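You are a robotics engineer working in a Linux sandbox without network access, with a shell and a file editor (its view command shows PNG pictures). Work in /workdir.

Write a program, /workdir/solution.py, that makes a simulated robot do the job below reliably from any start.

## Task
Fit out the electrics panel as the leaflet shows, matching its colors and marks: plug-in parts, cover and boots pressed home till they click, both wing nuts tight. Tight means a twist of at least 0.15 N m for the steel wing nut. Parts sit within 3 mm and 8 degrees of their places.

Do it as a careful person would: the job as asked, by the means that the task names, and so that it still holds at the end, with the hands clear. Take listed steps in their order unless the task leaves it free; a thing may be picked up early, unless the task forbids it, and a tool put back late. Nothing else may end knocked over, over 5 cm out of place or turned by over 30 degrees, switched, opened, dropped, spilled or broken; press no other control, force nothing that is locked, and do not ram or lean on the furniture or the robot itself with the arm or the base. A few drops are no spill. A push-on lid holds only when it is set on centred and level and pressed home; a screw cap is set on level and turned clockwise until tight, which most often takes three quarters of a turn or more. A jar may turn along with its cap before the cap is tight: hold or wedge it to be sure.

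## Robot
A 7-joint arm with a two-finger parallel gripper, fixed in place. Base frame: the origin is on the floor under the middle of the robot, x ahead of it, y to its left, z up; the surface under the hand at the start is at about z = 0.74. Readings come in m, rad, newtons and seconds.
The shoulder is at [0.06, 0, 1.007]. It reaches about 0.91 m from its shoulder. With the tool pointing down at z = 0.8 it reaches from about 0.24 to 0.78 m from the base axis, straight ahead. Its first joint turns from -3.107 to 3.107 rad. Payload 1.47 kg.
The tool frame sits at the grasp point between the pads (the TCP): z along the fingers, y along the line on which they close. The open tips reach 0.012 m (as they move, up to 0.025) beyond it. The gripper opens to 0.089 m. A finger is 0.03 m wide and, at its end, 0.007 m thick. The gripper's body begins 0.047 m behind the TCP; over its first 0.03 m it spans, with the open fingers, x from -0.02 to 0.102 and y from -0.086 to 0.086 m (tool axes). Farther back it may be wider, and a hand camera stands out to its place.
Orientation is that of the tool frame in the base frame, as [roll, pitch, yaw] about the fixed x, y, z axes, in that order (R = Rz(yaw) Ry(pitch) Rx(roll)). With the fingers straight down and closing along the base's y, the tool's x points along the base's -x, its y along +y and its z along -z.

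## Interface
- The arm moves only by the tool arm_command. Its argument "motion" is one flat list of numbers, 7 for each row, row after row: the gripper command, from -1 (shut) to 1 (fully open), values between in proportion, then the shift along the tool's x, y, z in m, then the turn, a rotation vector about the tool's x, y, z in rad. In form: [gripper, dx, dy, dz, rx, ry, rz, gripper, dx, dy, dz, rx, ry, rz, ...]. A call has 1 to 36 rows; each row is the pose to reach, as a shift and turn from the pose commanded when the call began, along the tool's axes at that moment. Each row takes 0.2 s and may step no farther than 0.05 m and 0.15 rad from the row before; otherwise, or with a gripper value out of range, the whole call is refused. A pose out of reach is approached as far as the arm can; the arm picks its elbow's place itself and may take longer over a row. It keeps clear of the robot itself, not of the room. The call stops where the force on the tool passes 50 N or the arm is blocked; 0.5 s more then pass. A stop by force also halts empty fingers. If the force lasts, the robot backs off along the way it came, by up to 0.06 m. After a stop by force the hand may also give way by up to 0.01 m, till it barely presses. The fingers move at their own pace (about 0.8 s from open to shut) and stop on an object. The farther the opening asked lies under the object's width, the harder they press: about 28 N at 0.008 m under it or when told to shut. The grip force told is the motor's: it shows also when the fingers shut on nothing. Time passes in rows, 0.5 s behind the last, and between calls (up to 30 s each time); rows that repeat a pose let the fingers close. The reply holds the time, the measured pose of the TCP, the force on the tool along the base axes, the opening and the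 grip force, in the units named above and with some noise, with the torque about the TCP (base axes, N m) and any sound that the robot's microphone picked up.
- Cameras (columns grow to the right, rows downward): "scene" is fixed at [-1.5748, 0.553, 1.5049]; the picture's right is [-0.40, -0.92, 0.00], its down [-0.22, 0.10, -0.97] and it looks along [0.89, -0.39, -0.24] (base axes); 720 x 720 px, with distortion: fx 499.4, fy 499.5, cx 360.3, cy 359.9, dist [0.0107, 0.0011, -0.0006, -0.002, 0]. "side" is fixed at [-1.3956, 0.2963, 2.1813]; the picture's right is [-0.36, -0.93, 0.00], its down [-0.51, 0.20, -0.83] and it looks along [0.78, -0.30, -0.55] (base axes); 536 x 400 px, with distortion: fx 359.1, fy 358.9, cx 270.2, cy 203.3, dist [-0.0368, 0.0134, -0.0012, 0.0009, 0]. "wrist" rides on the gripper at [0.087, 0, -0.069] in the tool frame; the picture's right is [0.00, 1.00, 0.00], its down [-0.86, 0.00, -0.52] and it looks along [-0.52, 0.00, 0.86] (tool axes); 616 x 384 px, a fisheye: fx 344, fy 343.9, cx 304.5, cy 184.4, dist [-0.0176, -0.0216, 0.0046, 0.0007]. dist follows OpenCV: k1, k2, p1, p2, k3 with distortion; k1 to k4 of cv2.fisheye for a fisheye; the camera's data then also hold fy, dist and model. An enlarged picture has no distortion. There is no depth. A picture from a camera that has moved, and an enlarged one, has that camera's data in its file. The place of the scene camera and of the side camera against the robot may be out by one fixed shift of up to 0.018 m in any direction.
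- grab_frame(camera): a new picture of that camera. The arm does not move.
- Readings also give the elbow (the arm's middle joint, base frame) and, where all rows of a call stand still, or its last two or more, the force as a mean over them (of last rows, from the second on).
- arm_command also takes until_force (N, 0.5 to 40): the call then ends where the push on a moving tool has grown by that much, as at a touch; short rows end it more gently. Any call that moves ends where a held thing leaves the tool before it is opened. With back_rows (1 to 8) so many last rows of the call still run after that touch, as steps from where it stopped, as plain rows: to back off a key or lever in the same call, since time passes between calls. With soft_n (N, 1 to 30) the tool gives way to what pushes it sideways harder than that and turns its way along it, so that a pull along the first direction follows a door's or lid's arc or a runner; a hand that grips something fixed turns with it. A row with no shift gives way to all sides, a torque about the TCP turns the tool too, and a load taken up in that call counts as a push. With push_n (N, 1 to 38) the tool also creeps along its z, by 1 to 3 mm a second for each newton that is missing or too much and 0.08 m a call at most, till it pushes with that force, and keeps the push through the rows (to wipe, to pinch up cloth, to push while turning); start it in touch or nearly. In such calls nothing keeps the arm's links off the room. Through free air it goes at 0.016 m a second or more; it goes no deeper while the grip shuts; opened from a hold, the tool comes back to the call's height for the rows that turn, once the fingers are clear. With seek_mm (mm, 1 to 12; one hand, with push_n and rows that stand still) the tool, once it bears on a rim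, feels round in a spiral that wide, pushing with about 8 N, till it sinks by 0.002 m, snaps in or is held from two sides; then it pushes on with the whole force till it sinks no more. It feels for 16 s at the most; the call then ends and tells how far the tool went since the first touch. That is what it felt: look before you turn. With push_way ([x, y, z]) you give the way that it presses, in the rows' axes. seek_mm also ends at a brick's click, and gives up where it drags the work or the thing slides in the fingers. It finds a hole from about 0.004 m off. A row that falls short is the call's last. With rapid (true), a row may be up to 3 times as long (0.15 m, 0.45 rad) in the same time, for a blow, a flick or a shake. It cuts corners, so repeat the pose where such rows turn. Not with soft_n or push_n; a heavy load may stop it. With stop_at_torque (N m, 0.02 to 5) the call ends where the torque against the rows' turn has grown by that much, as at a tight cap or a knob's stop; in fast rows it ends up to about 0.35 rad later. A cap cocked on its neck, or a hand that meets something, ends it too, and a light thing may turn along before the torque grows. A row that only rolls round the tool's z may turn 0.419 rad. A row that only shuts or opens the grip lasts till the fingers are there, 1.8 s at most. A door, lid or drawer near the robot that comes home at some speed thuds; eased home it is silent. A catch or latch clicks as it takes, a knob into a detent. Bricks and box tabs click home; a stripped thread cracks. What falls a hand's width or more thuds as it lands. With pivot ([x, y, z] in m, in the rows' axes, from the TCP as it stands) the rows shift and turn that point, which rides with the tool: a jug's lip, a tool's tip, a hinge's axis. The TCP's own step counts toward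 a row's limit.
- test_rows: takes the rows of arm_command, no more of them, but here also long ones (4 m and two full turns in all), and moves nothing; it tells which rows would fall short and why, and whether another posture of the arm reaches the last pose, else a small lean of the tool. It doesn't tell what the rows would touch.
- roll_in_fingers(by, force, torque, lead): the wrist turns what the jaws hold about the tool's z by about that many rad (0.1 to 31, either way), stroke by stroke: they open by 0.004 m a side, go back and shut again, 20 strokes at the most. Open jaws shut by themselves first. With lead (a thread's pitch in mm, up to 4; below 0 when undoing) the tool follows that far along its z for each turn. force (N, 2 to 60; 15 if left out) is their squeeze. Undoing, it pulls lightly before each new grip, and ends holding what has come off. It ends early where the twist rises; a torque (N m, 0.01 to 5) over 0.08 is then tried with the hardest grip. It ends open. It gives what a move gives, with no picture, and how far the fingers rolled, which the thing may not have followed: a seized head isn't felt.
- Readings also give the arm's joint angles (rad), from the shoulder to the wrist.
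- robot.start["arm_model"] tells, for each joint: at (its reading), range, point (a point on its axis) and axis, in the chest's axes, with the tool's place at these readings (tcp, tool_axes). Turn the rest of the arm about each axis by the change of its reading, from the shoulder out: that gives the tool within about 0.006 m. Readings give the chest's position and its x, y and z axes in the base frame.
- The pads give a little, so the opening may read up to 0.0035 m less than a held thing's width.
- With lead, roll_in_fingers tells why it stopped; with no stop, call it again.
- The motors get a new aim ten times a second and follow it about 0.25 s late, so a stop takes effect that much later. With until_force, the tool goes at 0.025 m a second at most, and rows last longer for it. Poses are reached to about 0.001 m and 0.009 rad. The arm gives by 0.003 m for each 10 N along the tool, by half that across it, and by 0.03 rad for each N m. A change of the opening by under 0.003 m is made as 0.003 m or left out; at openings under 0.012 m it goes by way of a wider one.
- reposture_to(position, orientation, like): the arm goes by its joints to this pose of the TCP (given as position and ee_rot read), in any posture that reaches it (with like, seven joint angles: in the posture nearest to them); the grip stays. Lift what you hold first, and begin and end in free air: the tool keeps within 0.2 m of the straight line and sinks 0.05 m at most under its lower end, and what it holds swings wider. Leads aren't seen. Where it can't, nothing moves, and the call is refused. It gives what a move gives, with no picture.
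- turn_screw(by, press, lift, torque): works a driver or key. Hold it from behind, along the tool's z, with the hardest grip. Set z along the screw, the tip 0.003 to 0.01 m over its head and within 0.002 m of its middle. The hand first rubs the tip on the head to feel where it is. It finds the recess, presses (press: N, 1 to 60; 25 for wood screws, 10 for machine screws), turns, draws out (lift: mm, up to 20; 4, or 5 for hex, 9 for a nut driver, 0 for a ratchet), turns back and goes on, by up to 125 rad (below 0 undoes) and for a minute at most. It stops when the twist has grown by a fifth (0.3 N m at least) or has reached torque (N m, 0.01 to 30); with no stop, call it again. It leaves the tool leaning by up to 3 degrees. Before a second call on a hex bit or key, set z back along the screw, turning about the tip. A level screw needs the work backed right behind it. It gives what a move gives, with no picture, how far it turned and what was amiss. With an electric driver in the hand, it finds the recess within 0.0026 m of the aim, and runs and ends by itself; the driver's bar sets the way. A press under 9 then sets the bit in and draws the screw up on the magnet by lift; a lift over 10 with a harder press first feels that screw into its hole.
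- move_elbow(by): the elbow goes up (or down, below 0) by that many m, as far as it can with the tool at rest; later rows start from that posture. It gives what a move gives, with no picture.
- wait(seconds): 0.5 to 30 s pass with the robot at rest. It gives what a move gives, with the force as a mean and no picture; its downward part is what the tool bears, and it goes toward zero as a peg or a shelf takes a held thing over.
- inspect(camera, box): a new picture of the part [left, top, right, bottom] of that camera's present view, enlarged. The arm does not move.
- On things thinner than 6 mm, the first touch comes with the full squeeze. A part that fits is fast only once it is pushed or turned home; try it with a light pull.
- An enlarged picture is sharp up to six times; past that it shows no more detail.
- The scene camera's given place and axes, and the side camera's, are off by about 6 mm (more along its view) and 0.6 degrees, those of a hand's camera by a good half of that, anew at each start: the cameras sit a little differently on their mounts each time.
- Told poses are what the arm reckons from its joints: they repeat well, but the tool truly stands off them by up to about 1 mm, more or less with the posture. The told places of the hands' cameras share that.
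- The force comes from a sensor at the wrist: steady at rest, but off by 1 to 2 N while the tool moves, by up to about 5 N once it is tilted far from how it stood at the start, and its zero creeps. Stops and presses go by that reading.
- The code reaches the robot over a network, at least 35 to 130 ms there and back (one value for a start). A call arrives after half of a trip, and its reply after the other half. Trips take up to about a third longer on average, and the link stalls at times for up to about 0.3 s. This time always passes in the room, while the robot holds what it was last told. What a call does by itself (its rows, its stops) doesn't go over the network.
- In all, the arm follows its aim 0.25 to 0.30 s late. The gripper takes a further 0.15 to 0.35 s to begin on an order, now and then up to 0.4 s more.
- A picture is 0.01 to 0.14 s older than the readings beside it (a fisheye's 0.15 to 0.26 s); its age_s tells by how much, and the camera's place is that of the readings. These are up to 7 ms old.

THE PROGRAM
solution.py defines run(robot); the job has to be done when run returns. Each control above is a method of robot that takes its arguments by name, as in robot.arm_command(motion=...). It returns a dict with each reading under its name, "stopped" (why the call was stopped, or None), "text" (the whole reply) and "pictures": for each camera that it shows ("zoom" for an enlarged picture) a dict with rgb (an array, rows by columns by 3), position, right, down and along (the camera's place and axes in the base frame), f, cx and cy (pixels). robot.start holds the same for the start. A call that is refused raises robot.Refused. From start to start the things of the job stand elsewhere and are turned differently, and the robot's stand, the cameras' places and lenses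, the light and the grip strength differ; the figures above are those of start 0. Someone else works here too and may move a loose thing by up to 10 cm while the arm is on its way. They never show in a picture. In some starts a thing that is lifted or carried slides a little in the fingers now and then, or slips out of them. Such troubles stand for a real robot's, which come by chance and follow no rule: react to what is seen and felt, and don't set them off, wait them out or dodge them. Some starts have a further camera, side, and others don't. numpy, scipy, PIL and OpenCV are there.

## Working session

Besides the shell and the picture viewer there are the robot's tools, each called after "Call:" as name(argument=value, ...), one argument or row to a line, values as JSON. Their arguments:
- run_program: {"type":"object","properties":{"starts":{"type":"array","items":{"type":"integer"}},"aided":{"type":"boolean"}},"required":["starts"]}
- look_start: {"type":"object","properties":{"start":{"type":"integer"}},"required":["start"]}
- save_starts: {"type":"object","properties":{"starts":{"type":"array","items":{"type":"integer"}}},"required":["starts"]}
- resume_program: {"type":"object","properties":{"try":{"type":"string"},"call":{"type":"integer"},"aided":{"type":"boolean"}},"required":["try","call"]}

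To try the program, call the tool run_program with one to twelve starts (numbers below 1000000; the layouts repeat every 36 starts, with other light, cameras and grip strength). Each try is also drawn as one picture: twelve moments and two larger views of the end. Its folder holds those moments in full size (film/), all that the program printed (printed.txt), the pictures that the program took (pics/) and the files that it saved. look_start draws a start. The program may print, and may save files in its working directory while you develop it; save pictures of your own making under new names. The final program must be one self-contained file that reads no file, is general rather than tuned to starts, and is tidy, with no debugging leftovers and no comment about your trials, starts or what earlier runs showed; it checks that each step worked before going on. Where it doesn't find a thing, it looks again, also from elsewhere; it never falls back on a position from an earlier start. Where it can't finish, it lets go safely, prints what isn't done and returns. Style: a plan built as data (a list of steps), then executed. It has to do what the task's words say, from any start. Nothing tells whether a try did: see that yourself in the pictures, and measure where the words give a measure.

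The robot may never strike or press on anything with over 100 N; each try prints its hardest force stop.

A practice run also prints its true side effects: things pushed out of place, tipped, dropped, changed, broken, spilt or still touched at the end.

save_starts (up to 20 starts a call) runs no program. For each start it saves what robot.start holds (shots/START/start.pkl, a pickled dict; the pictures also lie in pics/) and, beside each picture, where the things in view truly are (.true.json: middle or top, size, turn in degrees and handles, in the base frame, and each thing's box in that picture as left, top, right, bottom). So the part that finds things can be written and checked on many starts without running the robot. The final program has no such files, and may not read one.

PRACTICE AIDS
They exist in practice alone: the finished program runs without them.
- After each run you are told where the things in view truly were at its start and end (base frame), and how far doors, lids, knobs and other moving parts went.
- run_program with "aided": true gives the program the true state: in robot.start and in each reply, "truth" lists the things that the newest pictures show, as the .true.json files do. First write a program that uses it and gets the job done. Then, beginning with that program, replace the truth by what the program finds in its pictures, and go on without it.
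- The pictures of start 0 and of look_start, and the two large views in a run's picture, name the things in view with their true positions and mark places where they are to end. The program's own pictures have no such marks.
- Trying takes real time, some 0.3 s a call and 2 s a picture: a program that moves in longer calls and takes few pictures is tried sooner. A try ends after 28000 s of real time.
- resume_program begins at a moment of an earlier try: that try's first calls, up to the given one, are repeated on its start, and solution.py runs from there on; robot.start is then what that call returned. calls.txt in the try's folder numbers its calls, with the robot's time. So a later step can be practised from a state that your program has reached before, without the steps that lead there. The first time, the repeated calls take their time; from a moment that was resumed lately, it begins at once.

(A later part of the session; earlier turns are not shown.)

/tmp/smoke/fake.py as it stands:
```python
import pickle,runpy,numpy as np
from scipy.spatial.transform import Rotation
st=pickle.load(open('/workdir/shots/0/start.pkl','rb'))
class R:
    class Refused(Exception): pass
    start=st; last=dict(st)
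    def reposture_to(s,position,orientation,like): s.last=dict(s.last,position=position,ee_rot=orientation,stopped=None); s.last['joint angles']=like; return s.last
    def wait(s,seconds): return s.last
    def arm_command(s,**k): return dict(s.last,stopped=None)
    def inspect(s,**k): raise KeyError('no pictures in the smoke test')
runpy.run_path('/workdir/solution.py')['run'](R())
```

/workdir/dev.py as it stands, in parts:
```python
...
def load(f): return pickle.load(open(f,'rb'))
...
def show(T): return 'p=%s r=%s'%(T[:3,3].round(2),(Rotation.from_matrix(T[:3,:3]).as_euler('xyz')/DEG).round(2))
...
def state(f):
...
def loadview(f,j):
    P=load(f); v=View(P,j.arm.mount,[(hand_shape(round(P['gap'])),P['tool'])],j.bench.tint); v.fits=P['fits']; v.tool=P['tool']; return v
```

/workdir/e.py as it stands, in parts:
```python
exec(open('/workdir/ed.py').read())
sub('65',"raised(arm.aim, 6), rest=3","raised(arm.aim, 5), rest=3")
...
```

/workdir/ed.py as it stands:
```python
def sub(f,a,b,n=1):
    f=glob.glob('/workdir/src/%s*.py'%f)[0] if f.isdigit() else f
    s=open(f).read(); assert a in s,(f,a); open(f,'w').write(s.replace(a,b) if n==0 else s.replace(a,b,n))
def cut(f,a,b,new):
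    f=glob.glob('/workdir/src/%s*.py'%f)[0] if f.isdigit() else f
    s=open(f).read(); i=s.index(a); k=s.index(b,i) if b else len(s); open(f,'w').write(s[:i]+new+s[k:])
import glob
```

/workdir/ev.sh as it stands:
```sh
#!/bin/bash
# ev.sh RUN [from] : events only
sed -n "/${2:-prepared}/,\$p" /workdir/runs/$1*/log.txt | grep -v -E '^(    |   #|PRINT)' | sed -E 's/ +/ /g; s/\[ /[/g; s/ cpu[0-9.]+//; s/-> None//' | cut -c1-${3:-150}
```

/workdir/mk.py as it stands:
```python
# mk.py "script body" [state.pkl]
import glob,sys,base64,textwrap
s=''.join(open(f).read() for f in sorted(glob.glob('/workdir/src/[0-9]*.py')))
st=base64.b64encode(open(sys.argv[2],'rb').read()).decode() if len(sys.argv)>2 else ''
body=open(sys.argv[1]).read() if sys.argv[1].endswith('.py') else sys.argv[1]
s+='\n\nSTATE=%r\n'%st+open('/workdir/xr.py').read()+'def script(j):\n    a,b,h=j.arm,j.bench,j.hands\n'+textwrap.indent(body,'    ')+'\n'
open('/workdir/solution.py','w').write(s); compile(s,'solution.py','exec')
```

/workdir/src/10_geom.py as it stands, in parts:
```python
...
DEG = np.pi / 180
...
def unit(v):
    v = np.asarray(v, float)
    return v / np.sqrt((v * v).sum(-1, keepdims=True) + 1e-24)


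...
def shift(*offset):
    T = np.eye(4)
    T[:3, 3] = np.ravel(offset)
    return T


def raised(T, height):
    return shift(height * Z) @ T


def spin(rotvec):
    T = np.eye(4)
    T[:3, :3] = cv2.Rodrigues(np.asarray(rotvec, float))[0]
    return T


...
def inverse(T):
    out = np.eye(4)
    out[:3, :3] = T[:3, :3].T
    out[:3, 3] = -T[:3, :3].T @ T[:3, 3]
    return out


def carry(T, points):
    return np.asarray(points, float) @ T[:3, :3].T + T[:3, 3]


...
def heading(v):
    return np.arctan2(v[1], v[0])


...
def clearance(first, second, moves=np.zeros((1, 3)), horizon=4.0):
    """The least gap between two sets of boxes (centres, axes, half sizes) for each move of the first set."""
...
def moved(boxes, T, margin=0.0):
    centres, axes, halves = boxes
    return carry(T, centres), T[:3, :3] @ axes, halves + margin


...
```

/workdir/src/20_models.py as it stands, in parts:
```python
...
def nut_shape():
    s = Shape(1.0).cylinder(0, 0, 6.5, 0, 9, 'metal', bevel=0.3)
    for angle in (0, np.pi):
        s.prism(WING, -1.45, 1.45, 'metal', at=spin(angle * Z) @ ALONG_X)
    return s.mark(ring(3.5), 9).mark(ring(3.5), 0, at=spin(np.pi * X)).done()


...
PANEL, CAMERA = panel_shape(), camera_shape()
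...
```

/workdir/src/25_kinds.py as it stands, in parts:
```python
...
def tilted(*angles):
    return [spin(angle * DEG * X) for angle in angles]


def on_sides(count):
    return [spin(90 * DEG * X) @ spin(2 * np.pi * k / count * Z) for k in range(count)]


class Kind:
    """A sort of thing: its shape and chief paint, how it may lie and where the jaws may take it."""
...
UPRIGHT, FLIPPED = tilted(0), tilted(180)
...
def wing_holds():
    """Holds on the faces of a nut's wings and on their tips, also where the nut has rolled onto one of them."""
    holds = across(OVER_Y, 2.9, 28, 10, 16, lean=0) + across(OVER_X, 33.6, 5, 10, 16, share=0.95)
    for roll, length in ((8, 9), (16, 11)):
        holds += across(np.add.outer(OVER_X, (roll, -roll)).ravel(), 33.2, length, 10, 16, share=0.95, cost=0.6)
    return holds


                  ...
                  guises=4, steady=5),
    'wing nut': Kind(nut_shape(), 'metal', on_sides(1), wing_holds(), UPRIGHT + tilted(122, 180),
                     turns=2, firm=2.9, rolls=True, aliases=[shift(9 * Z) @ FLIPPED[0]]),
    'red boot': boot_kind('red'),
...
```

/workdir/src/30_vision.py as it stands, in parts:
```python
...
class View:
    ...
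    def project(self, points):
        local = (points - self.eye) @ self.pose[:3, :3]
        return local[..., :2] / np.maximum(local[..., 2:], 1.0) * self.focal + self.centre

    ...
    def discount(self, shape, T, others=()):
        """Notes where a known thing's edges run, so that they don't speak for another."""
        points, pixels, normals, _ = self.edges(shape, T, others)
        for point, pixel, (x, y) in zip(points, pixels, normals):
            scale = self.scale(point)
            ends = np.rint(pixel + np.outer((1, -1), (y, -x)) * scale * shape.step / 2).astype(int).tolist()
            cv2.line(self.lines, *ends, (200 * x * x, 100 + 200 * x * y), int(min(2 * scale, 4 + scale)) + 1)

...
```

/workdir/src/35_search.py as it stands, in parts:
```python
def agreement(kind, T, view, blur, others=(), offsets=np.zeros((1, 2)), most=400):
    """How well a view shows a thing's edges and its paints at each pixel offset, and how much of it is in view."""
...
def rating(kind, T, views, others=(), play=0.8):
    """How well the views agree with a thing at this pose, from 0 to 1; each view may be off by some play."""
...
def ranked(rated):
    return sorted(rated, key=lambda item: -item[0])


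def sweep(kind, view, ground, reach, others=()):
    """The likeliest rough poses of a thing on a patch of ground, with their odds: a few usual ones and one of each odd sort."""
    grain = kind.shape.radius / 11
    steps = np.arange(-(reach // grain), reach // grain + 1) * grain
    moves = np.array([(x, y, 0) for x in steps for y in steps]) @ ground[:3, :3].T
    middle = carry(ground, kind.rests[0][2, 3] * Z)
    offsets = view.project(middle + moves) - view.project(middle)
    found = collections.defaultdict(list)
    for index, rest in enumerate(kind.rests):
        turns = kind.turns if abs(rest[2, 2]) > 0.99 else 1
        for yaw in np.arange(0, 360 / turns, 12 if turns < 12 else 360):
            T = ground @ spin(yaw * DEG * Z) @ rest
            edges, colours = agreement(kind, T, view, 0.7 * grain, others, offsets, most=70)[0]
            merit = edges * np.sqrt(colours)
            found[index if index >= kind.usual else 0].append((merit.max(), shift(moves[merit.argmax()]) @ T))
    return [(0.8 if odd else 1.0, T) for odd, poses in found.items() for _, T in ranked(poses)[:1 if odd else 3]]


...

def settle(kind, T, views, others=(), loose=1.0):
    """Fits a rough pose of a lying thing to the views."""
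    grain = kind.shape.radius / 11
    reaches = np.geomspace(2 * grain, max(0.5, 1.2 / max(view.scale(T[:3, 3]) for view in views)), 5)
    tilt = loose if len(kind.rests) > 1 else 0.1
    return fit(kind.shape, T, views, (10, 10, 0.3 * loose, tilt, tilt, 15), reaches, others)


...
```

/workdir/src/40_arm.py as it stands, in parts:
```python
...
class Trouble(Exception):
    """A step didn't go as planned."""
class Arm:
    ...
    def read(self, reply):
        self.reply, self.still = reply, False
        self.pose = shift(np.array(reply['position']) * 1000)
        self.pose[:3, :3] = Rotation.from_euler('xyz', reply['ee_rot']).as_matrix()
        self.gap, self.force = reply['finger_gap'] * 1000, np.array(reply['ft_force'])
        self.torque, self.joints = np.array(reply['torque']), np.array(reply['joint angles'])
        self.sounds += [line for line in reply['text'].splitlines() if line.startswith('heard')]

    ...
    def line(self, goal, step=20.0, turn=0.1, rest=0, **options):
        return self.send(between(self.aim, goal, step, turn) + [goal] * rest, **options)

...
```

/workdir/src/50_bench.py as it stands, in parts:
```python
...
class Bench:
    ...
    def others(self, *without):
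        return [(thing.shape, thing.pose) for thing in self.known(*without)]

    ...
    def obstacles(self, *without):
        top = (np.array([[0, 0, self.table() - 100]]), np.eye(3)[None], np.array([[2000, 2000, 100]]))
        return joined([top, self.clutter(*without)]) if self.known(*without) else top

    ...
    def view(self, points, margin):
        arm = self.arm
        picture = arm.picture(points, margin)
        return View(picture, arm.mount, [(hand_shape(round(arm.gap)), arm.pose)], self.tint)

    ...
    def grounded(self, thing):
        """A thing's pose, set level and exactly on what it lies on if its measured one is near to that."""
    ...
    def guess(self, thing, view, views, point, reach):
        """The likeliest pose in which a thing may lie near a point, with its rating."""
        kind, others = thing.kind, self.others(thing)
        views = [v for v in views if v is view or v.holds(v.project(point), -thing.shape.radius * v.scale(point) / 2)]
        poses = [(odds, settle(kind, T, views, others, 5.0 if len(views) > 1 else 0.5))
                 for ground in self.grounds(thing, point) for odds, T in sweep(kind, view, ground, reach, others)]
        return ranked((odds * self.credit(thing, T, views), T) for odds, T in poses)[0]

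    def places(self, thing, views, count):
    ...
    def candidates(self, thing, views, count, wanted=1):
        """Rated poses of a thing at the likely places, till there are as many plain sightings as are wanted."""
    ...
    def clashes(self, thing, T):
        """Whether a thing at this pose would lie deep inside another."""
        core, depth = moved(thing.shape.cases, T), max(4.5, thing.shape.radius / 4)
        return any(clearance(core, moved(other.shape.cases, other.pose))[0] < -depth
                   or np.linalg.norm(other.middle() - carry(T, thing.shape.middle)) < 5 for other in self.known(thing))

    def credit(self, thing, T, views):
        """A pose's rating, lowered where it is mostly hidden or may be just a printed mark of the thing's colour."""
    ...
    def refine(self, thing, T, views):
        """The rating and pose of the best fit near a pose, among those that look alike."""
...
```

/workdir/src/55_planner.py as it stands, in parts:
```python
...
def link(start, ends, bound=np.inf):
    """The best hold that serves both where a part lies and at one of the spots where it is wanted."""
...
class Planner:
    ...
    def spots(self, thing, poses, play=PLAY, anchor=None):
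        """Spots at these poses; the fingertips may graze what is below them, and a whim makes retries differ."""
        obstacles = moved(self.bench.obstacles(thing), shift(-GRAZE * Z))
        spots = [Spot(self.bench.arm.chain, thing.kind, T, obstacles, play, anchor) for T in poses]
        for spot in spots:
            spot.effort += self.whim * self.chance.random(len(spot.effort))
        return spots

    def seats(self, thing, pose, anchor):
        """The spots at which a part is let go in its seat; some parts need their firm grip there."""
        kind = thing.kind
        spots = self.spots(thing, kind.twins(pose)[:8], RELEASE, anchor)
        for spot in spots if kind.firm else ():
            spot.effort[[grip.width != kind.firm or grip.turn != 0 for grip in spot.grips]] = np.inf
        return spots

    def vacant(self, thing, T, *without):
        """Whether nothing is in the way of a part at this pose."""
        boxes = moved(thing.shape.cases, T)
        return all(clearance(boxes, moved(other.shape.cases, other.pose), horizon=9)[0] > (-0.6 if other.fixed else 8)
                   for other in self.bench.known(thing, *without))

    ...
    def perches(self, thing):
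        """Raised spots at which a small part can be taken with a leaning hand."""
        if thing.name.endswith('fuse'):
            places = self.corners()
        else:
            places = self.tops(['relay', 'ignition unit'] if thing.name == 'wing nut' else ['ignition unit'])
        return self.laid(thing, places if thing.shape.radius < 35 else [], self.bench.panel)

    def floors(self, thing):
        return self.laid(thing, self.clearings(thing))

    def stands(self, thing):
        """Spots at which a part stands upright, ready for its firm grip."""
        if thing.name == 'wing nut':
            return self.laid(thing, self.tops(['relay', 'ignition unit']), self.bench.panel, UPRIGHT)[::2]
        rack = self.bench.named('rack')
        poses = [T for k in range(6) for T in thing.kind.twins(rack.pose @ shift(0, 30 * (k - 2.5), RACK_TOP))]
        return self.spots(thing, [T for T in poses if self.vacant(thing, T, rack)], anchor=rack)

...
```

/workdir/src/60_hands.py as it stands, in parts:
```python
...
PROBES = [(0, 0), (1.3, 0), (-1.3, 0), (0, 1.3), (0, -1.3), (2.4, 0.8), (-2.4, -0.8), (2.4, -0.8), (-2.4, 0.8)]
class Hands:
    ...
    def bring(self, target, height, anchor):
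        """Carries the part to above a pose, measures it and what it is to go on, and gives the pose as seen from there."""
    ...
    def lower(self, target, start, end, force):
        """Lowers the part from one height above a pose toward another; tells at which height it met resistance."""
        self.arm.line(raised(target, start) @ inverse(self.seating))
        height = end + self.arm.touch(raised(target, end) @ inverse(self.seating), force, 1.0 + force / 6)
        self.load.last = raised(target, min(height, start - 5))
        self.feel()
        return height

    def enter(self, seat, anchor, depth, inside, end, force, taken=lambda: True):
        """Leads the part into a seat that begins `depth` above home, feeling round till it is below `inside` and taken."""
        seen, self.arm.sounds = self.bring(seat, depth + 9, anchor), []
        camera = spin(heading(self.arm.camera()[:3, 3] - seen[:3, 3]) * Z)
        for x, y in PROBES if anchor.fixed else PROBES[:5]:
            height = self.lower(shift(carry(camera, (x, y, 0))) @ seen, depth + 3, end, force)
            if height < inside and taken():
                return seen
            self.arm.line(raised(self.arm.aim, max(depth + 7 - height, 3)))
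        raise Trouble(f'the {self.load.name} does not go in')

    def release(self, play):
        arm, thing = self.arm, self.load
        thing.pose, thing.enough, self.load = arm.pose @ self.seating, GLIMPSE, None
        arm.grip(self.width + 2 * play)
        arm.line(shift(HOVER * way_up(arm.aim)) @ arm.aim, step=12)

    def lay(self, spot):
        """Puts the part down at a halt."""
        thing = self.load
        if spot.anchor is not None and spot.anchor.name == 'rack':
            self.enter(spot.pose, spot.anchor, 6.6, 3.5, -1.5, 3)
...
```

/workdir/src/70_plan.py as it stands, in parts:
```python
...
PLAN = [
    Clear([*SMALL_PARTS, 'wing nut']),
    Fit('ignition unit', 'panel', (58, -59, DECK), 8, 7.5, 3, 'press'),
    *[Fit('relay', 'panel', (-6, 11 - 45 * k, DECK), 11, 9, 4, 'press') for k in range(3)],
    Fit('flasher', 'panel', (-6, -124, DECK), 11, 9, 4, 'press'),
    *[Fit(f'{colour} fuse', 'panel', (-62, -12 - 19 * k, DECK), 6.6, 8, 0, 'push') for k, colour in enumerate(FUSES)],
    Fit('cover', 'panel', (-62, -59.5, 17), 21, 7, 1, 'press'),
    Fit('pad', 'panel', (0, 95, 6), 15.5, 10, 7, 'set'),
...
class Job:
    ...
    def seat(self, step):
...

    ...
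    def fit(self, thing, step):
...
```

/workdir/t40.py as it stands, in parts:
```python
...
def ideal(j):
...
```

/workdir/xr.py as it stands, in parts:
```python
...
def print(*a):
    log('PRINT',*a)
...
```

View /workdir/m.png

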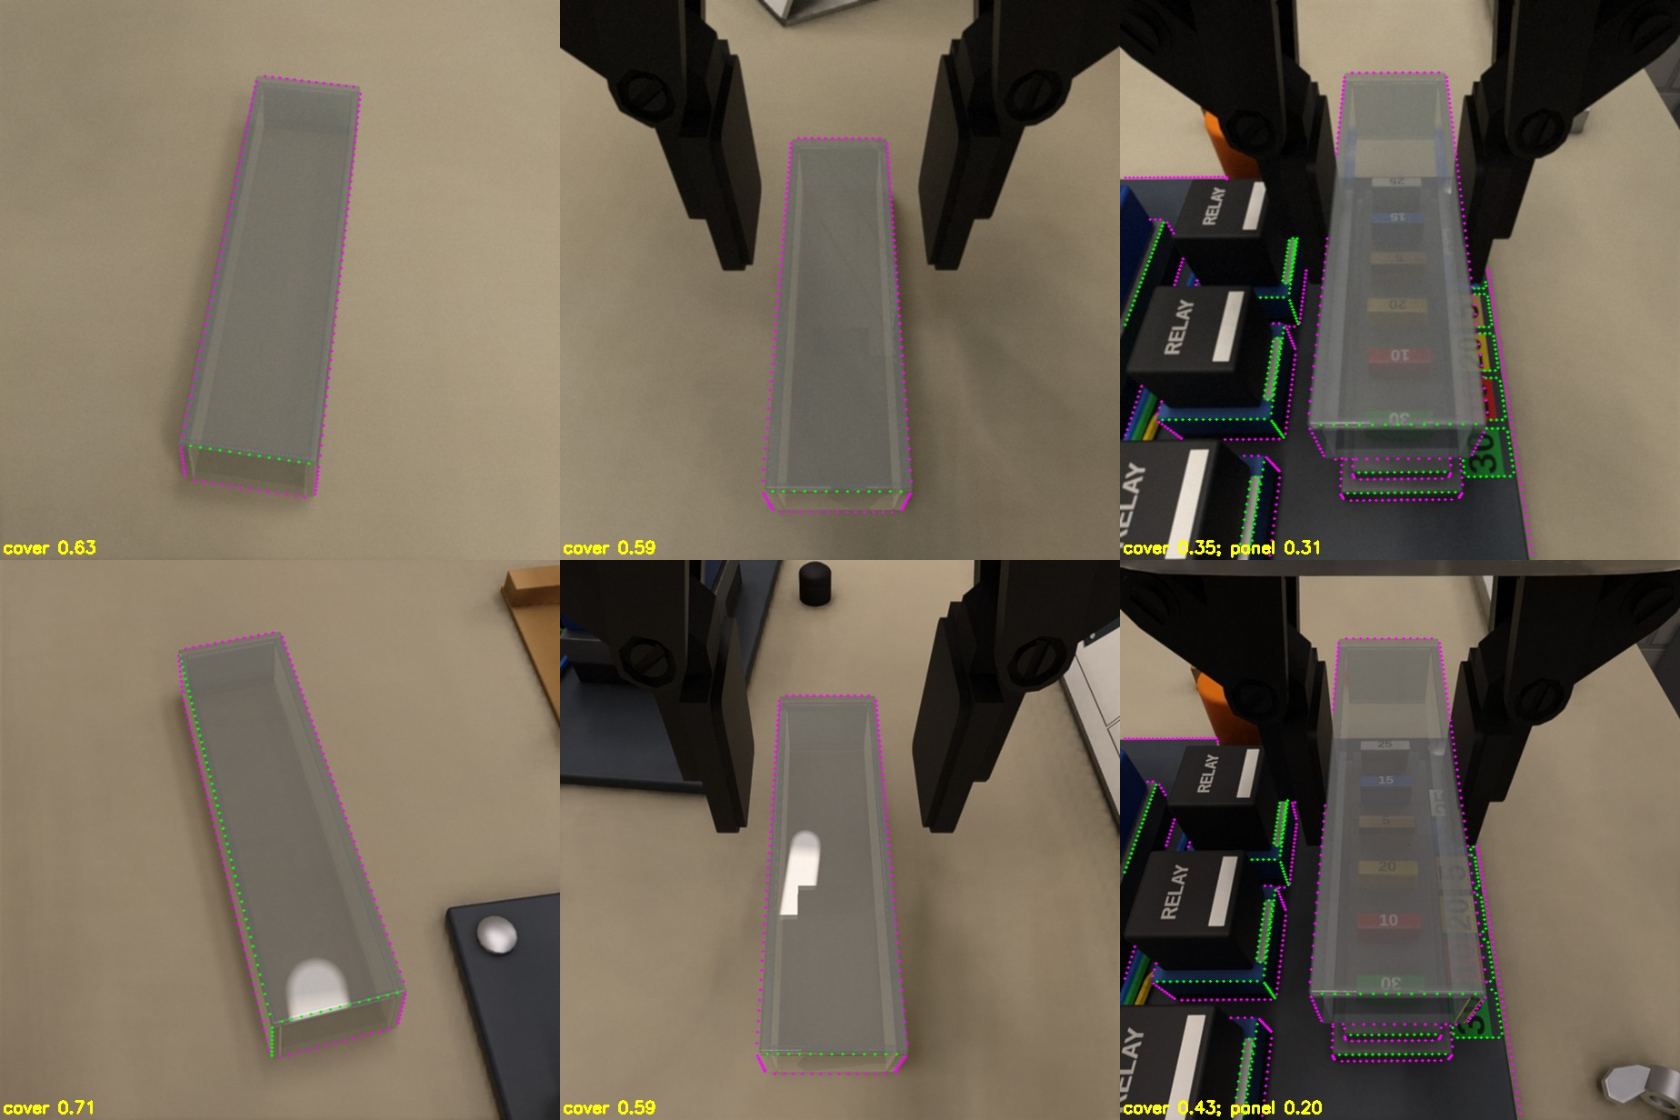

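```bash
cd /workdir; f(){ grep -B$3 -A$4 -E "^   #$2 " runs/$1/log.txt | sed -E 's/ +/ /g; s/\[ /[/g; s/ cpu[0-9.]+//' | cut -c1-170; }; f 051_start148 1219 10 6; echo; f 051_start172 1351 7 3; echo; ./ev.sh 051_start148 'after step 16' 150 | sed '/after step 17/q'
```

```text
 #1208 t1711 arm1 p[-4.1 -33. 111.2] F[0.4 -0.3 -0.1] M[0.03 0.06 0.02] g11.7 
 #1209 t1713 arm6 {'until_force': 6} p[-3.7 -33.9 84.8] F[0.5 -0.2 0.3] M[0.02 0.09 0.03] g11.7 
 #1210 t1715 arm2 p[-3.7 -33.9 84.5] F[0.2 -0.2 -0.2] M[0.02 0.02 0.02] g2.9 
 #1211 t1716 arm3 p[-4. -33.8 120.3] F[0.4 0.1 -0.4] M[-0.03 0.06 0.01] g2.9 
take(wing nut) -> None pick L0
 #1212 t1717 arm2 p[-4.2 -34. 178.4] F[0.5 0.4 -0.8] M[-0.07 0.08 0.02] g2.9 
 #1213 t1721 rep p[-70.3 95.2 178.9] F[0.7 0.1 -0.3] M[-0.02 0.11 0.02] g2.9 
 #1214 t1721 arm1 p[-70. 95.6 156.2] F[0.4 0.4 -0.3] M[-0.05 0.05 0.03] g2.9 
bring() -> p[-69.8 95.3 103. ] r[0. 0. -15.] in-hand change p[0. 0. 0.] r[0. 0. 0.] TRUE[1.2 0.5 -1.1] tilt1
 #1218 t1724 arm1 p[-70.2 95.4 150. ] F[0.2 -0.2 -0.2] M[0.03 0.04 0.02] g2.9 
 #1219 t1726 arm6 {'until_force': 8} p[-73.5 95.8 143.2] F[-2.1 0.4 -0.3] M[-0.03 0.23 0. ] g3.3 stopped in row 5: the force on the tool passed its limit at 50 N (the rea
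lower() -> 6.62
 #1220 t1726 arm1 p[-73.5 95.8 143.2] F[-3.2 -2.3 2.7] M[-0.08 0.25 0. ] g2.9 
 #1221 t1731 arm21 {'stop_at_torque': 0.25} p[-72.7 92.1 142.4] F[1.5 -3.1 2.2] M[-0.01 0.07 0.03] g2.9 
 #1222 t1733 arm4 p[-72.7 92.1 142.4] F[3.3 -0.4 -6.3] M[0.1 0. 0.03] g2.9 
 #1223 t1734 arm1 p[-72.7 92.1 142.4] F[2. -3.4 -0.8] M[0. 0.03 0.01] g2.9 
start() -> True

 #1345 t2048 rep p[-144.9 167.1 141.7] F[0.3 -1.4 -1.2] M[0.21 0.1 -0.01] g0.0 
examine(wing nut) -> 0.74 p[-144.1 183.2 7.3] r[89.9 15.1 -72.8] TRUE[0.3 -0.4 -1.5] tilt90
aside(wing nut) -> drag L0 p[-138.1 156.4 25.6] r[179.8 -0. -150. ] g0 way [-11. 20. 0.]
next_move(wing nut) -> drag L0 p[-138.1 156.4 25.6] r[179.8 -0. -150. ] g0 way [-11. 20. 0.]
 #1348 t2076 rep p[-138.4 157. 60.4] F[0.4 -1.6 -1.2] M[0.24 0.08 0.02] g0.0 
 #1349 t2076 arm1 p[-138.1 156.1 43.4] F[0.6 -1.8 -1.4] M[0.27 0.11 0.01] g0.0 
 #1350 t2078 arm8 {'until_force': 3} p[-138. 156.7 25.4] F[0.5 -1.7 -1.2] M[0.25 0.09 0.02] g0.0 
 #1351 t2080 arm5 {'until_force': 15} p[-145. 166.8 26.6] F[0.6 -1.7 -1.2] M[0.24 0.09 0.01] g0.0 stopped in row 5: the force on the tool passed its limit at 50 N (the re
 #1352 t2081 arm1 p[-143.5 164.2 26.1] F[0.4 -1.6 -1.4] M[0.24 0.08 0.02] g0.0 
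 #1353 t2082 arm3 p[-143.5 165.5 61.1] F[0.3 -1.7 -1.3] M[0.25 0.06 0.01] g0.0 
drag(wing nut) -> None

=== snapshot 1171 after step 16 wing nut t 1658 real 1474 cpu 179 MB 334
examine(wing nut) -> 0.67 p[-123.1 522.6 7.5] r[90.1 -0.2 -14.2] TRUE[-0.5 -1. -1.8] tilt90
next_move(wing nut) -> move 2.5 w34 -> L60u p[-5.8 -34.2 51. ] r[0. -0. -179.9]
take(wing nut)  pick L30d
bring() -> p[-5.4 -34.7 51. ] r[0. -0. -179.7] in-hand change p[0.3 0.1 0.3] r[0. 0. 0.] TRUE[-0.8 1. -2. ] tilt0
lower() -> 0.70
examine(wing nut) -> 0.66 p[-4.7 -33.3 51. ] r[-0.1 -0. 179.9] TRUE[-0.9 -0.1 -0.7] tilt0
next_move(wing nut) -> move 0.4 w3 -> L0 p[-70. 95. 103.] r[0. 0. 0.]
take(wing nut)  pick L0
bring() -> p[-69.8 95.3 103. ] r[0. 0. -15.] in-hand change p[0. 0. 0.] r[0. 0. 0.] TRUE[1.2 0.5 -1.1] tilt1
lower() -> 6.62
start() -> True
=== snapshot 1265 after step 17 wing nut t 1816 real 1608 cpu 185 MB 334
```

```bash
cd /workdir; cat > /tmp/e3.py <<'EOF'
exec(open('/workdir/ed.py').read())
cut('35','def sweep(','def settle(','''def slide(kind, T, view, moves, blur, others=(), most=70):
    """A pose shifted by that one of the moves at which a view agrees with it best, and how well it does."""
    middle = carry(T, kind.shape.middle)
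    edges, colours = agreement(kind, T, view, blur, others, view.project(middle + moves) - view.project(middle), most)[0]
    merits = edges * np.sqrt(colours)
    return merits.max(), shift(moves[merits.argmax()]) @ T


def lattice(reach, grain, T=np.eye(4)):
    """Shifts in the plane of a frame's x and y."""
    steps = np.arange(-(reach // grain), reach // grain + 1) * grain
    return np.array([(x, y, 0) for x in steps for y in steps]) @ T[:3, :3].T


def sweep(kind, view, ground, reach, others=()):
    """The likeliest rough poses of a thing on a patch of ground, with their odds: a few usual ones and one of each odd sort."""
    grain = kind.shape.radius / 11
    moves, found = lattice(reach, grain, ground), collections.defaultdict(list)
    for index, rest in enumerate(kind.rests):
        turns = kind.turns if abs(rest[2, 2]) > 0.99 else 1
        for yaw in np.arange(0, 360 / turns, 12 if turns < 12 else 360):
            T = ground @ spin(yaw * DEG * Z) @ rest
            found[index if index >= kind.usual else 0].append(slide(kind, T, view, moves, 0.7 * grain, others))
    return [(0.8 if odd else 1.0, T) for odd, poses in found.items() for _, T in ranked(poses)[:1 if odd else 3]]


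def tumble(kind, first, second, point, reach):
    """The likeliest rough poses of a thing near a point, however it may lean; the second view tells how far off it is."""
    grain, found = kind.shape.radius / 9, []
    attitudes = [spin(2.4 * k * Z) @ spin(np.arccos(1 - k / 70) * Y) @ spin(roll * DEG * Z)
                 for k in range(141) for roll in np.arange(0, 360 / max(kind.turns, kind.guises), 18)]
    moves = lattice(reach, grain, first.pose)
    outlines = [slide(kind, shift(point) @ R @ shift(-kind.shape.middle), first, moves, 0.7 * grain) for R in attitudes]
    for merit, T in ranked(outlines)[:40]:
        depths = np.outer(np.arange(-30, 30, grain), unit(carry(T, kind.shape.middle) - first.eye))
        other, T = slide(kind, T, second, depths, 0.7 * grain)
        found.append((merit * other, T))
    return [T for _, T in ranked(found)[:6]]


def align(kind, T, view, reach, others=()):
    """Shifts a pose on the level to where a view agrees with it best."""
    return slide(kind, T, view, lattice(reach, reach / 12.5), reach / 16, others, 200)[1]


''')
EOF
python3 /tmp/e3.py; cat > t62.py <<'EOF'
exec(open('dev.py').read())
R='runs/051_start147/'
j=state(R+'state465.pkl'); b=j.bench; P=b.panel.pose
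t=[t for t in b.things if t.name=='relay' and not t.fixed][0]; t.pose=None; t.handled=True
for ns,pt in (((249,252),(13,-88,40)),((243,246),(-3,-100,30)),((243,246),(42,-24,18)),((261,264),(42,-24,18)),((255,258),(-236,-38,10))):
    V=[loadview(R+'v%04d.pkl'%n,j) for n in ns]
    for v in V: v.discount(PANEL,P)
    t0=time.process_time(); k=t.kind; o=b.others(t)
    Ts=tumble(k,*V,carry(P,pt),0.75*k.shape.radius); t1=time.process_time()
    out=[]
    for T in Ts:
        T=fit(k.shape,T,V,(6,6,6,10,10,10),np.geomspace(k.shape.radius/5,0.6,6),o); out.append((b.credit(t,T,V),T))
    print(ns,'cpu %.1f %.1f'%(t1-t0,time.process_time()-t1))
    for m,T in ranked(out)[:4]: print('  %.2f'%m,show(inverse(P)@T),'tilt %.0f'%(np.arccos(T[2,2])/DEG),b.clashes(t,T),clearance(moved(k.shape.cases,T),b.obstacles(t))[0].round(1))
    m,T=b.refine(t,ranked(out)[0][1],V); print('  refined %.2f'%m,show(inverse(P)@T),'tilt %.0f'%(np.arccos(T[2,2])/DEG))
EOF
python3 t62.py; sed -n 1,257p src/10_geom.py | grep -n 'def \|class '
```

```text
(249, 252) cpu 2.3 0.4
  0.69 p=[ -13.79 -103.6    35.49] r=[41.06 -0.31 80.39] tilt 41 False -1.3
  0.54 p=[ -13.57 -103.57   35.36] r=[ 0.83 40.24 -9.04] tilt 40 False -1.2
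  0.38 p=[ -4.   -92.94  43.61] r=[ 81.97  37.94 -10.47] tilt 84 False -1.9
  0.37 p=[ -2.75 -92.13  42.04] r=[ 87.45  36.47 -13.3 ] tilt 88 False -3.5
  refined 0.69 p=[ -13.75 -103.55   35.5 ] r=[41.07 -0.49 80.4 ] tilt 41
(243, 246) cpu 2.1 0.2
  0.47 p=[ -13.06 -103.45   35.14] r=[ 1.19 40.21 -8.09] tilt 40 False -1.5
  0.44 p=[   3.66 -106.68   36.07] r=[  1.8   49.78 172.54] tilt 50 False -3.5
  0.40 p=[   4.17 -106.59   38.69] r=[ -4.    50.15 166.73] tilt 50 False -1.0
  0.35 p=[   3.67 -106.4    53.41] r=[-178.74   44.48   -8.43] tilt 136 False -0.4
  refined 0.60 p=[ -13.08 -103.45   35.38] r=[40.47 -0.43 81.2 ] tilt 40
(243, 246) cpu 2.1 0.2
  0.33 p=[42.08 -8.4  20.97] r=[-2.19 -1.48 -7.31] tilt 3 False -5.0
  0.26 p=[ 37.1  -18.99  34.11] r=[-172.22   82.75  -99.19] tilt 97 True -12.8
  0.25 p=[44.3  -0.1  -3.78] r=[ 24.47  80.69 118.85] tilt 82 True -18.3
  0.21 p=[46.77 -7.3  24.33] r=[ 0.15 -6.93  9.2 ] tilt 7 False -4.6
  refined 0.37 p=[41.56 -8.18 21.71] r=[-0.02  0.18 -7.15] tilt 0
(261, 264) cpu 2.3 0.4
  0.15 p=[53.28 -5.78 15.37] r=[  75.7    23.55 -108.05] tilt 77 True -8.6
  0.14 p=[49.93 -6.98 17.02] r=[-27.25  72.39 147.38] tilt 75 False -6.5
  0.13 p=[42.5  -3.28 22.72] r=[ 9.75  2.69 -6.18] tilt 10 False -3.6
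  0.11 p=[53.85 -6.36 31.67] r=[-63.55  83.34 122.33] tilt 87 False -6.2
  refined 0.21 p=[53.25 -7.21 14.68] r=[  89.83   -0.03 -102.64] tilt 90
(255, 258) cpu 2.3 0.3
  0.12 p=[-245.51  -52.84   -8.97] r=[29.16 28.41  0.04] tilt 40 False -23.5
  0.11 p=[-245.01  -28.45   -1.08] r=[23.2  46.6  94.17] tilt 51 False -15.8
  0.11 p=[-243.25  -48.33   -4.9 ] r=[60.79 28.28 -0.02] tilt 64 False -23.0
  0.11 p=[-246.41  -64.44   -6.03] r=[25.2  29.24 91.98] tilt 38 False -20.8
  refined 0.12 p=[-245.48  -53.14   -8.82] r=[28.08 28.54  0.02] tilt 39
17:def unit(v):
22:def cross(a, b):
26:def shift(*offset):
32:def raised(T, height):
36:def spin(rotvec):
42:def frame(x, z, origin=(0, 0, 0)):
48:def inverse(T):
55:def carry(T, points):
59:def rotvec(R):
63:def apart(A, B):
68:def heading(v):
72:def level(angle):
76:def rectangle(x, y, length, width):
80:def ring(radius, count=12):
84:def clearance(first, second, moves=np.zeros((1, 3)), horizon=4.0):
100:def moved(boxes, T, margin=0.0):
105:def joined(sets):
109:class Shape:
112:    def __init__(self, step):
116:    def _line(self, at, a, b, side, face, radius=0.0, kind=0, inset=0.8):
127:    def _paint(self, at, corners, normal, paint):
136:    def prism(self, outline, low, high, paint=None, bevel=0.0, at=np.eye(4), radius=0.0, seen=True):
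166:    def box(self, x, y, length, width, low, high, paint=None, **options):
169:    def cylinder(self, x, y, radius, low, high, paint=None, **options):
174:    def cap(self, height):
180:    def mark(self, outline, z, paint=None, at=np.eye(4)):
189:    def patch(self, outline, z, paint, at=np.eye(4)):
193:    def dots(self, points, z, paint, weight):
197:    def done(self):
208:    def contains(self, T, points):
212:    def hides(self, T, points, eye):
225:    def unhidden(self, T, points, eye, others):
234:    def faces(self, T, eye, others=()):
242:    def outline(self, T, eye, others=()):
```

```bash
cd /workdir; cat > /tmp/e4.py <<'EOF'
exec(open('/workdir/ed.py').read())
sub('35','''    return [T for _, T in ranked(found)[:6]]
''','''    reaches = np.geomspace(2 * grain, 0.6, 6)
    return [fit(kind.shape, T, [first, second], (6, 6, 6, 10, 10, 10), reaches, others) for _, T in ranked(found)[:6]]
''')
sub('35','def tumble(kind, first, second, point, reach):','def tumble(kind, first, second, point, reach, others):')
sub('35','''    """The likeliest rough poses of a thing near a point, however it may lean; the second view tells how far off it is."""''','''    """The likeliest poses of a thing near a point, however it may lean; the second view tells how far off it is."""''')
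sub('50','''        """The likeliest pose in which a thing may lie near a point, with its rating."""''','''        """The likeliest pose of a thing near a point, with its rating; one that may have fallen may lean in any way."""''')
sub('50','''        return ranked((odds * self.credit(thing, T, views), T) for odds, T in poses)[0]
''','''        rated = ranked((odds * self.credit(thing, T, views), T) for odds, T in poses)
        for second in [v for v in views if v is not view and thing.handled and rated[0][0] < 0.5][:1]:
            rated += [(0.8 * self.credit(thing, T, views), T) for T in tumble(kind, view, second, point, reach, others)]
        return ranked(rated)[0]
''')
sub('25',"Kind(nut_shape(), 'metal', on_sides(1), wing_holds(), UPRIGHT + tilted(122, 180),\n                     turns=2, firm=2.9,","Kind(nut_shape(), 'metal', [on_sides(24)[k] for k in (0, 1, -1)], wing_holds(), UPRIGHT + tilted(122, 180),\n                     turns=2, steady=3, firm=2.9,")
sub('70',"(-62, -59.5, 17), 21, 7, 1, 'press')","(-62, -59.5, 17), 21, 9.3, 1, 'press')")
cut('60','''        """Leads the part into a seat that begins''','    def release(','''        """Leads the part into a seat that begins `depth` above home, feeling round till it is below `inside` and taken.

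        Where the part has slid in the fingers, the way in shows by being clearly lower than the rim.
        """
        seen, self.arm.sounds = self.bring(seat, depth + 9, anchor), []
        camera = spin(heading(self.arm.camera()[:3, 3] - seen[:3, 3]) * Z)
        probes, felt = PROBES[:None if anchor.fixed else 5], []
        while probes:
            probe = probes.pop(0)
            height = self.lower(shift(carry(camera, (*probe, 0))) @ seen, depth + 3, end, force)
            if height < inside and taken():
                return seen
            self.arm.line(raised(self.arm.aim, max(depth + 7 - height, 3)))
            felt.append((height, probe))
            lowest, best = min(felt)
            if inside <= lowest < min(np.median(felt_heights(felt)) - 2.5, inside + 2):
                inside, probes = lowest + 0.8, [best] + probes
        raise Trouble(f'the {self.load.name} does not go in')

''')
sub('60','''            felt.append((height, probe))
            lowest, best = min(felt)
            if inside <= lowest < min(np.median(felt_heights(felt)) - 2.5, inside + 2):
                inside, probes = lowest + 0.8, [best] + probes
''','''            felt[probe] = height
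            best = min(felt, key=felt.get)
            if inside <= felt[best] < min(max(felt.values()) - 3, inside + 2):
                inside, probes = felt[best] + 0.8, [best] + probes
''')
sub('60',"else 5], []","else 5], {}")
EOF
python3 /tmp/e4.py; grep -n 'def grounded' -A9 src/50_bench.py; cat > t63.py <<'EOF'
exec(open('t40.py').read().split("if __name__")[0])
R='runs/051_start147/'
j=state(R+'state465.pkl'); b=j.bench; P=b.panel.pose; p=j.planner
t=[t for t in b.things if t.name=='relay' and not t.fixed][0]; t.pose=None; t.handled=True
V=[loadview(R+'v%04d.pkl'%n,j) for n in (243,246)]
for v in V: v.discount(PANEL,P)
t0=time.process_time()
for m,T in ranked(b.candidates(t,V,6,2))[:5]: print('%.2f'%m,show(inverse(P)@T),b.clashes(t,T))
print(time.process_time()-t0)
t.pose=ranked(b.candidates(t,V,1,2))[0][1]
V=[loadview(R+'v%04d.pkl'%n,j) for n in (249,252)]
m,t.pose=b.refine(t,t.pose,V); print(m,show(inverse(P)@t.pose)); t.pose=b.grounded(t); print(show(inverse(P)@t.pose))
ideal(j); j.cost=0; j.fit(t,PLAN[4]); print(j.L)
j=state('runs/051_start172/state1582.pkl'); b=j.bench
t=[t for t in b.things if t.name=='wing nut' and not t.fixed][0]
ideal(j); j.cost=0; t0=time.process_time(); j.fit(t,PLAN[17]); print(j.L,time.process_time()-t0)
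j=state('runs/051_start172/state1254.pkl'); b=j.bench
t=[t for t in b.things if t.name=='wing nut' and not t.fixed][0]; print(show(inverse(b.panel.pose)@t.pose))
ideal(j); j.cost=0; t0=time.process_time(); j.fit(t,PLAN[17]); print(j.L,time.process_time()-t0)
EOF
python3 t63.py
```

```text
139:    def grounded(self, thing):
140-        """A thing's pose, set level and exactly on what it lies on if its measured one is near to that."""
141-        middle, T = thing.middle(), thing.kind.levelled(thing.pose)
142-        square = apart(T, thing.pose)[1] < 9 * DEG
143-        T = T if square else thing.pose
144-        foot = T[:3, 3] if thing.kind.firm and T[2, 2] > 0.98 else min(carry(T, thing.shape.hull), key=lambda point: point[2])
145-        sunk = self.floor(thing, middle if square else foot) - foot[2]
146-        return shift(sunk * Z) @ T if -4 < sunk < (8 if thing.shape.radius > 60 and not thing.handled else 3) else T
147-
148-    def grounds(self, thing, point):
0.48 p=[ -13.07 -103.47   35.32] r=[40.42 -0.33 81.12] False
0.27 p=[-230.13  -42.18   11.68] r=[ 0.01  0.17 -0.45] False
0.25 p=[ 43.84 -20.34  20.08] r=[ 90.44   0.42 175.6 ] False
0.25 p=[ 49.04 -98.19   2.36] r=[ 91.47  41.06 -93.86] True
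0.24 p=[-247.93  -72.97   14.68] r=[-179.09  -89.82   -0.84] False
33.085025268
0.05 p=[-247.93  -72.97   14.68] r=[-177.81  -89.82   -2.12]
p=[-247.93  -72.97   14.71] r=[-177.81  -89.82   -2.12]
['2.4 w28 L20d>L70u', '0.1 w28 L0>L0']Traceback (most recent call last):
  File "/workdir/t63.py", line 16, in <module>
    ideal(j); j.cost=0; t0=time.process_time(); j.fit(t,PLAN[17]); print(j.L,time.process_time()-t0)
                                                ~~~~~^^^^^^^^^^^^
  File "/workdir/src/70_plan.py", line 123, in fit
    seat = self.resume(thing, step) if seated and not thing.jammed else self.insert(thing, step)
                                                                        ~~~~~~~~~~~^^^^^^^^^^^^^
  File "/workdir/src/70_plan.py", line 99, in insert
    seat, way_in = self.fetch(thing, step), (self.bench.named(step.on), step.depth, step.inside, step.proud, 8)
                   ~~~~~~~~~~^^^^^^^^^^^^^
  File "/workdir/src/70_plan.py", line 95, in fetch
    raise Trouble(f'the {thing.name} does not come into the right grip')
Trouble: the wing nut does not come into the right grip
```

```bash
cd /workdir; cat > t63.py <<'EOF'
exec(open('t40.py').read().split("if __name__")[0])
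j=state('runs/051_start172/state1582.pkl'); b=j.bench; p=j.planner; P=b.panel.pose
t=[t for t in b.things if t.name=='wing nut' and not t.fixed][0]
s,=p.spots(t,[t.pose])
F=p.floors(t); print(len(F)); m=link(s,F); print(m.cost)
for r in t.kind.rests: print(show(r))
for f in F[:6]:
    print(show(inverse(P)@f.pose), link(f,[f]).cost, link(s,[f]).cost)
Pe=p.perches(t); print(len(Pe),link(s,Pe).cost)
goals=p.seats(t,j.seat(PLAN[17]),b.panel)
St=p.stands(t); print(len(St),[round(link(x,goals).cost,1) for x in St])
print([round(link(x,St).cost,1) for x in Pe[:12]])
EOF
python3 t63.py
```

```text
216
1.3648324408527333
p=[0.   8.4  6.53] r=[90.  0.  0.]
p=[0.   8.4  6.53] r=[ 90. -15.   0.]
p=[0.   8.4  6.53] r=[90. 15.  0.]
p=[0. 0. 0.] r=[0. 0. 0.]
p=[ 0.    7.12 10.31] r=[122.   0.   0.]
p=[ 0.   0.  16.8] r=[180.   0.   0.]
p=[-114.05  425.92    7.79] r=[ 90.01   0.18 -44.97] 0.034444444444444416 inf
p=[-114.05  425.92    7.79] r=[-90.01  -0.18 135.03] 0.034444444444444416 inf
p=[-114.05  425.92    7.79] r=[ 90.01 -14.82 -44.98] 1.3900299716191529 inf
p=[-114.05  425.92    7.79] r=[-90.01  14.82 135.02] 1.3900299716191526 inf
p=[-114.05  425.92    7.79] r=[ 90.01  15.18 -44.97] 1.3900299716190752 1.3648324408527333
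p=[-114.05  425.92    7.79] r=[-90.01 -15.18 135.03] 1.3900299716190752 inf
96 inf
48 [np.float64(0.4), np.float64(0.4), np.float64(0.4), np.float64(0.4), np.float64(0.4), np.float64(0.4), np.float64(0.4), np.float64(0.4), np.float64(0.4), np.float64(0.4), np.float64(0.4), np.float64(0.4), np.float64(0.4), np.float64(0.4), np.float64(0.4), np.float64(0.4), np.float64(0.4), np.float64(0.4), np.float64(0.4), np.float64(0.4), np.float64(0.4), np.float64(0.4), np.float64(0.4), np.float64(0.4), np.float64(0.4), np.float64(0.4), np.float64(0.4), np.float64(0.4), np.float64(0.4), np.float64(0.4), np.float64(0.4), np.float64(0.4), np.float64(0.4), np.float64(0.4), np.float64(0.4), np.float64(0.4), np.float64(0.4), np.float64(0.4), np.float64(0.4), np.float64(0.4), np.float64(0.4), np.float64(0.4), np.float64(0.4), np.float64(0.4), np.float64(0.4), np.float64(0.4), np.float64(0.4), np.float64(0.4)]
[np.float64(2.5), np.float64(2.5), np.float64(2.5), np.float64(2.5), np.float64(2.8), np.float64(2.8), np.float64(2.8), np.float64(2.8), np.float64(2.5), np.float64(2.5), np.float64(2.5), np.float64(2.5)]
```

```bash
cd /workdir; cat > /tmp/e5.py <<'EOF'
exec(open('/workdir/ed.py').read())
sub('55','''        boxes = moved(thing.shape.cases, T)
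        return all(clearance(boxes''','''        boxes = moved(thing.shape.cases, raised(T, 1.2))
        return all(clearance(boxes''')
EOF
python3 /tmp/e5.py; cat > t63.py <<'EOF'
exec(open('t40.py').read().split("if __name__")[0])
R='runs/051_start147/'
j=state(R+'state465.pkl'); b=j.bench; P=b.panel.pose; p=j.planner
t=[t for t in b.things if t.name=='relay' and not t.fixed][0]; t.handled=True
t.pose=P@shift(-13.07,-103.47,35.32); t.pose[:3,:3]=P[:3,:3]@Rotation.from_euler('xyz',[40.4,-0.3,81],degrees=True).as_matrix()
t.pose=b.grounded(t); print(show(inverse(P)@t.pose))
ideal(j); j.cost=0; j.fit(t,PLAN[4]); print(j.L)
for f in ('051_start172/state1582','051_start172/state1254'):
    j=state('runs/%s.pkl'%f); b=j.bench
    t=[t for t in b.things if t.name=='wing nut' and not t.fixed][0]; print(show(inverse(b.panel.pose)@t.pose))
    ideal(j); j.cost=0; t0=time.process_time()
    try: j.fit(t,PLAN[17])
    except Trouble as e: print(e)
    print(j.L,time.process_time()-t0)
EOF
python3 t63.py; ./ev.sh 051_start155 'after step 15' 150 | sed '/after step 16/q' | grep -v '^aside' | head -40
```

```text
p=[ -13.07 -103.47   35.32] r=[40.4 -0.3 81. ]
['0.7 w28 L20d>L20u']
p=[-204.43  131.32    7.29] r=[90.19 15.17 46.95]
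['1.2 w33 L1>L1', '2.8 w33 L20d>L70u', '0.4 w3 L0>L0', 'J7 -2.3'] 28.695121153000002
p=[-116.16  155.3     7.15] r=[  89.83   15.07 -163.89]
['1.2 w33 L1>L1', '2.8 w33 L20d>L70u', '0.4 w3 L0>L0', 'J7 -2.3'] 28.800970644000003
=== snapshot 1278 after step 15 bar t 1727 real 1528 cpu 196 MB 328
examine(wing nut) -> 0.62 p[-143.9 115.1 6.8] r[90.1 16. 163.9] TRUE[-0.1 -0.9 -0.7] tilt90
next_move(wing nut) -> drag L0 p[-148.6 130.3 21.9] r[179.9 -0.1 -135. ] g62 way [-16. 16. 0.]
drag(wing nut) 
examine(wing nut) -> 0.56 p[-151.5 121.3 6.8] r[90. 14.2 -168.6] TRUE[-0.4 -0.3 -0.7] tilt90
next_move(wing nut) -> drag L0 p[-162.8 132.2 21.9] r[179.9 -0.1 -105. ] g62 way [-22. 6. 0.]
drag(wing nut) 
examine(wing nut) -> 0.64 p[-160. 123.5 6.8] r[89.9 15.9 -136. ] TRUE[-0.4 -0.3 -0.7] tilt90
next_move(wing nut) -> drag L0 p[-148.7 193.3 21.8] r[179.9 0.1 -15. ] g62 way [-6. -22. 0.]
drag(wing nut) 
examine(wing nut) -> 0.69 p[-165. 105.5 6.8] r[89.9 15.3 -137.4] TRUE[-0.6 -1.2 -0.7] tilt90
next_move(wing nut) -> drag L0 p[-176.4 90.4 14.4] r[179.9 0.1 -15. ] g88 way [-6. -22. 0.]
drag(wing nut) 
examine(wing nut) -> 0.65 p[-169.4 89.4 6.9] r[89.9 15. -135.9] TRUE[0.2 -0.5 -0.7] tilt90
next_move(wing nut) -> drag L0 p[-199.4 81.4 25.3] r[-179.8 -0. 120. ] g0 way [20. 11. -0.]
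drag(wing nut) 
examine(wing nut) -> 0.50 p[-157.5 102.1 10.8] r[123.4 -0.2 -137.1] TRUE[0.4 -1. 0. ] tilt122
next_move(wing nut) -> move 1.4 w34 -> L30u p[-6.5 -26.5 57.5] r[90. 0. -0.]
take(wing nut)  pick L3d
bring() -> p[-7. -27.4 57.5] r[90. 0. -0.] in-hand change p[-0.4 0.3 -0.3] r[-0.1 0. 0.1] TRUE[-0.3 0.9 -0.5] tilt89
lower() -> 1.24
examine(wing nut) -> 0.66 p[-8.2 -25.2 57.6] r[89.9 -14.9 0.2] TRUE[-0.2 -0.5 -0.6] tilt90
recover() 
examine(wing nut) -> 0.64 p[-7.8 -24.9 57.6] r[89.9 -14.9 -0.8] TRUE[-0.1 -0.9 -0.6] tilt90
next_move(wing nut) -> move 3.4 w33 -> L70u p[-6.4 -79.8 50.9] r[-0. -0. 150.]
take(wing nut)  pick L21d R-6
 REFUSED reposture_to it found no way there; nothing moved [0.4 0.48 0.02 1.7 0.42 1.02 0.95] [0.07 0.64 0.04 1.78 1.31 1.31 -2.39]
bring() -> p[-5.8 -79.5 50.9] r[-0. -0. 150.1] in-hand change p[0.2 0.1 0.2] r[-0. 0. 0.] TRUE[-0. -0.5 -2.5] tilt1
lower() -> 2.55
examine(wing nut) -> 0.49 p[-5. -79.8 50.9] r[0.1 -0.1 150. ] TRUE[-1. -0.9 0.6] tilt0
next_move(wing nut) -> move 0.9 w3 -> L0 p[70. 95. 103.] r[0. 0. 180.]
take(wing nut)  pick L0
bring() -> p[68.9 95.9 103. ] r[-0. 0. -29.9] in-hand change p[0. 0. 0.] r[0. 0. 0.] TRUE[0.9 0.3 -0.1] tilt0
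lower() -> 5.20
start() -> True
=== snapshot 1470 after step 16 wing nut t 2151 real 1935 cpu 345 MB 351
```

```bash
cd /workdir; python3 mk.py "whole(j)"; cd /tmp/smoke; rm -f log.txt; python3 fake.py; grep Error log.txt | sort | uniq -c
```

```text
      4     def inspect(s,**k): raise KeyError('no pictures in the smoke test')
      4 KeyError: 'no pictures in the smoke test'
```

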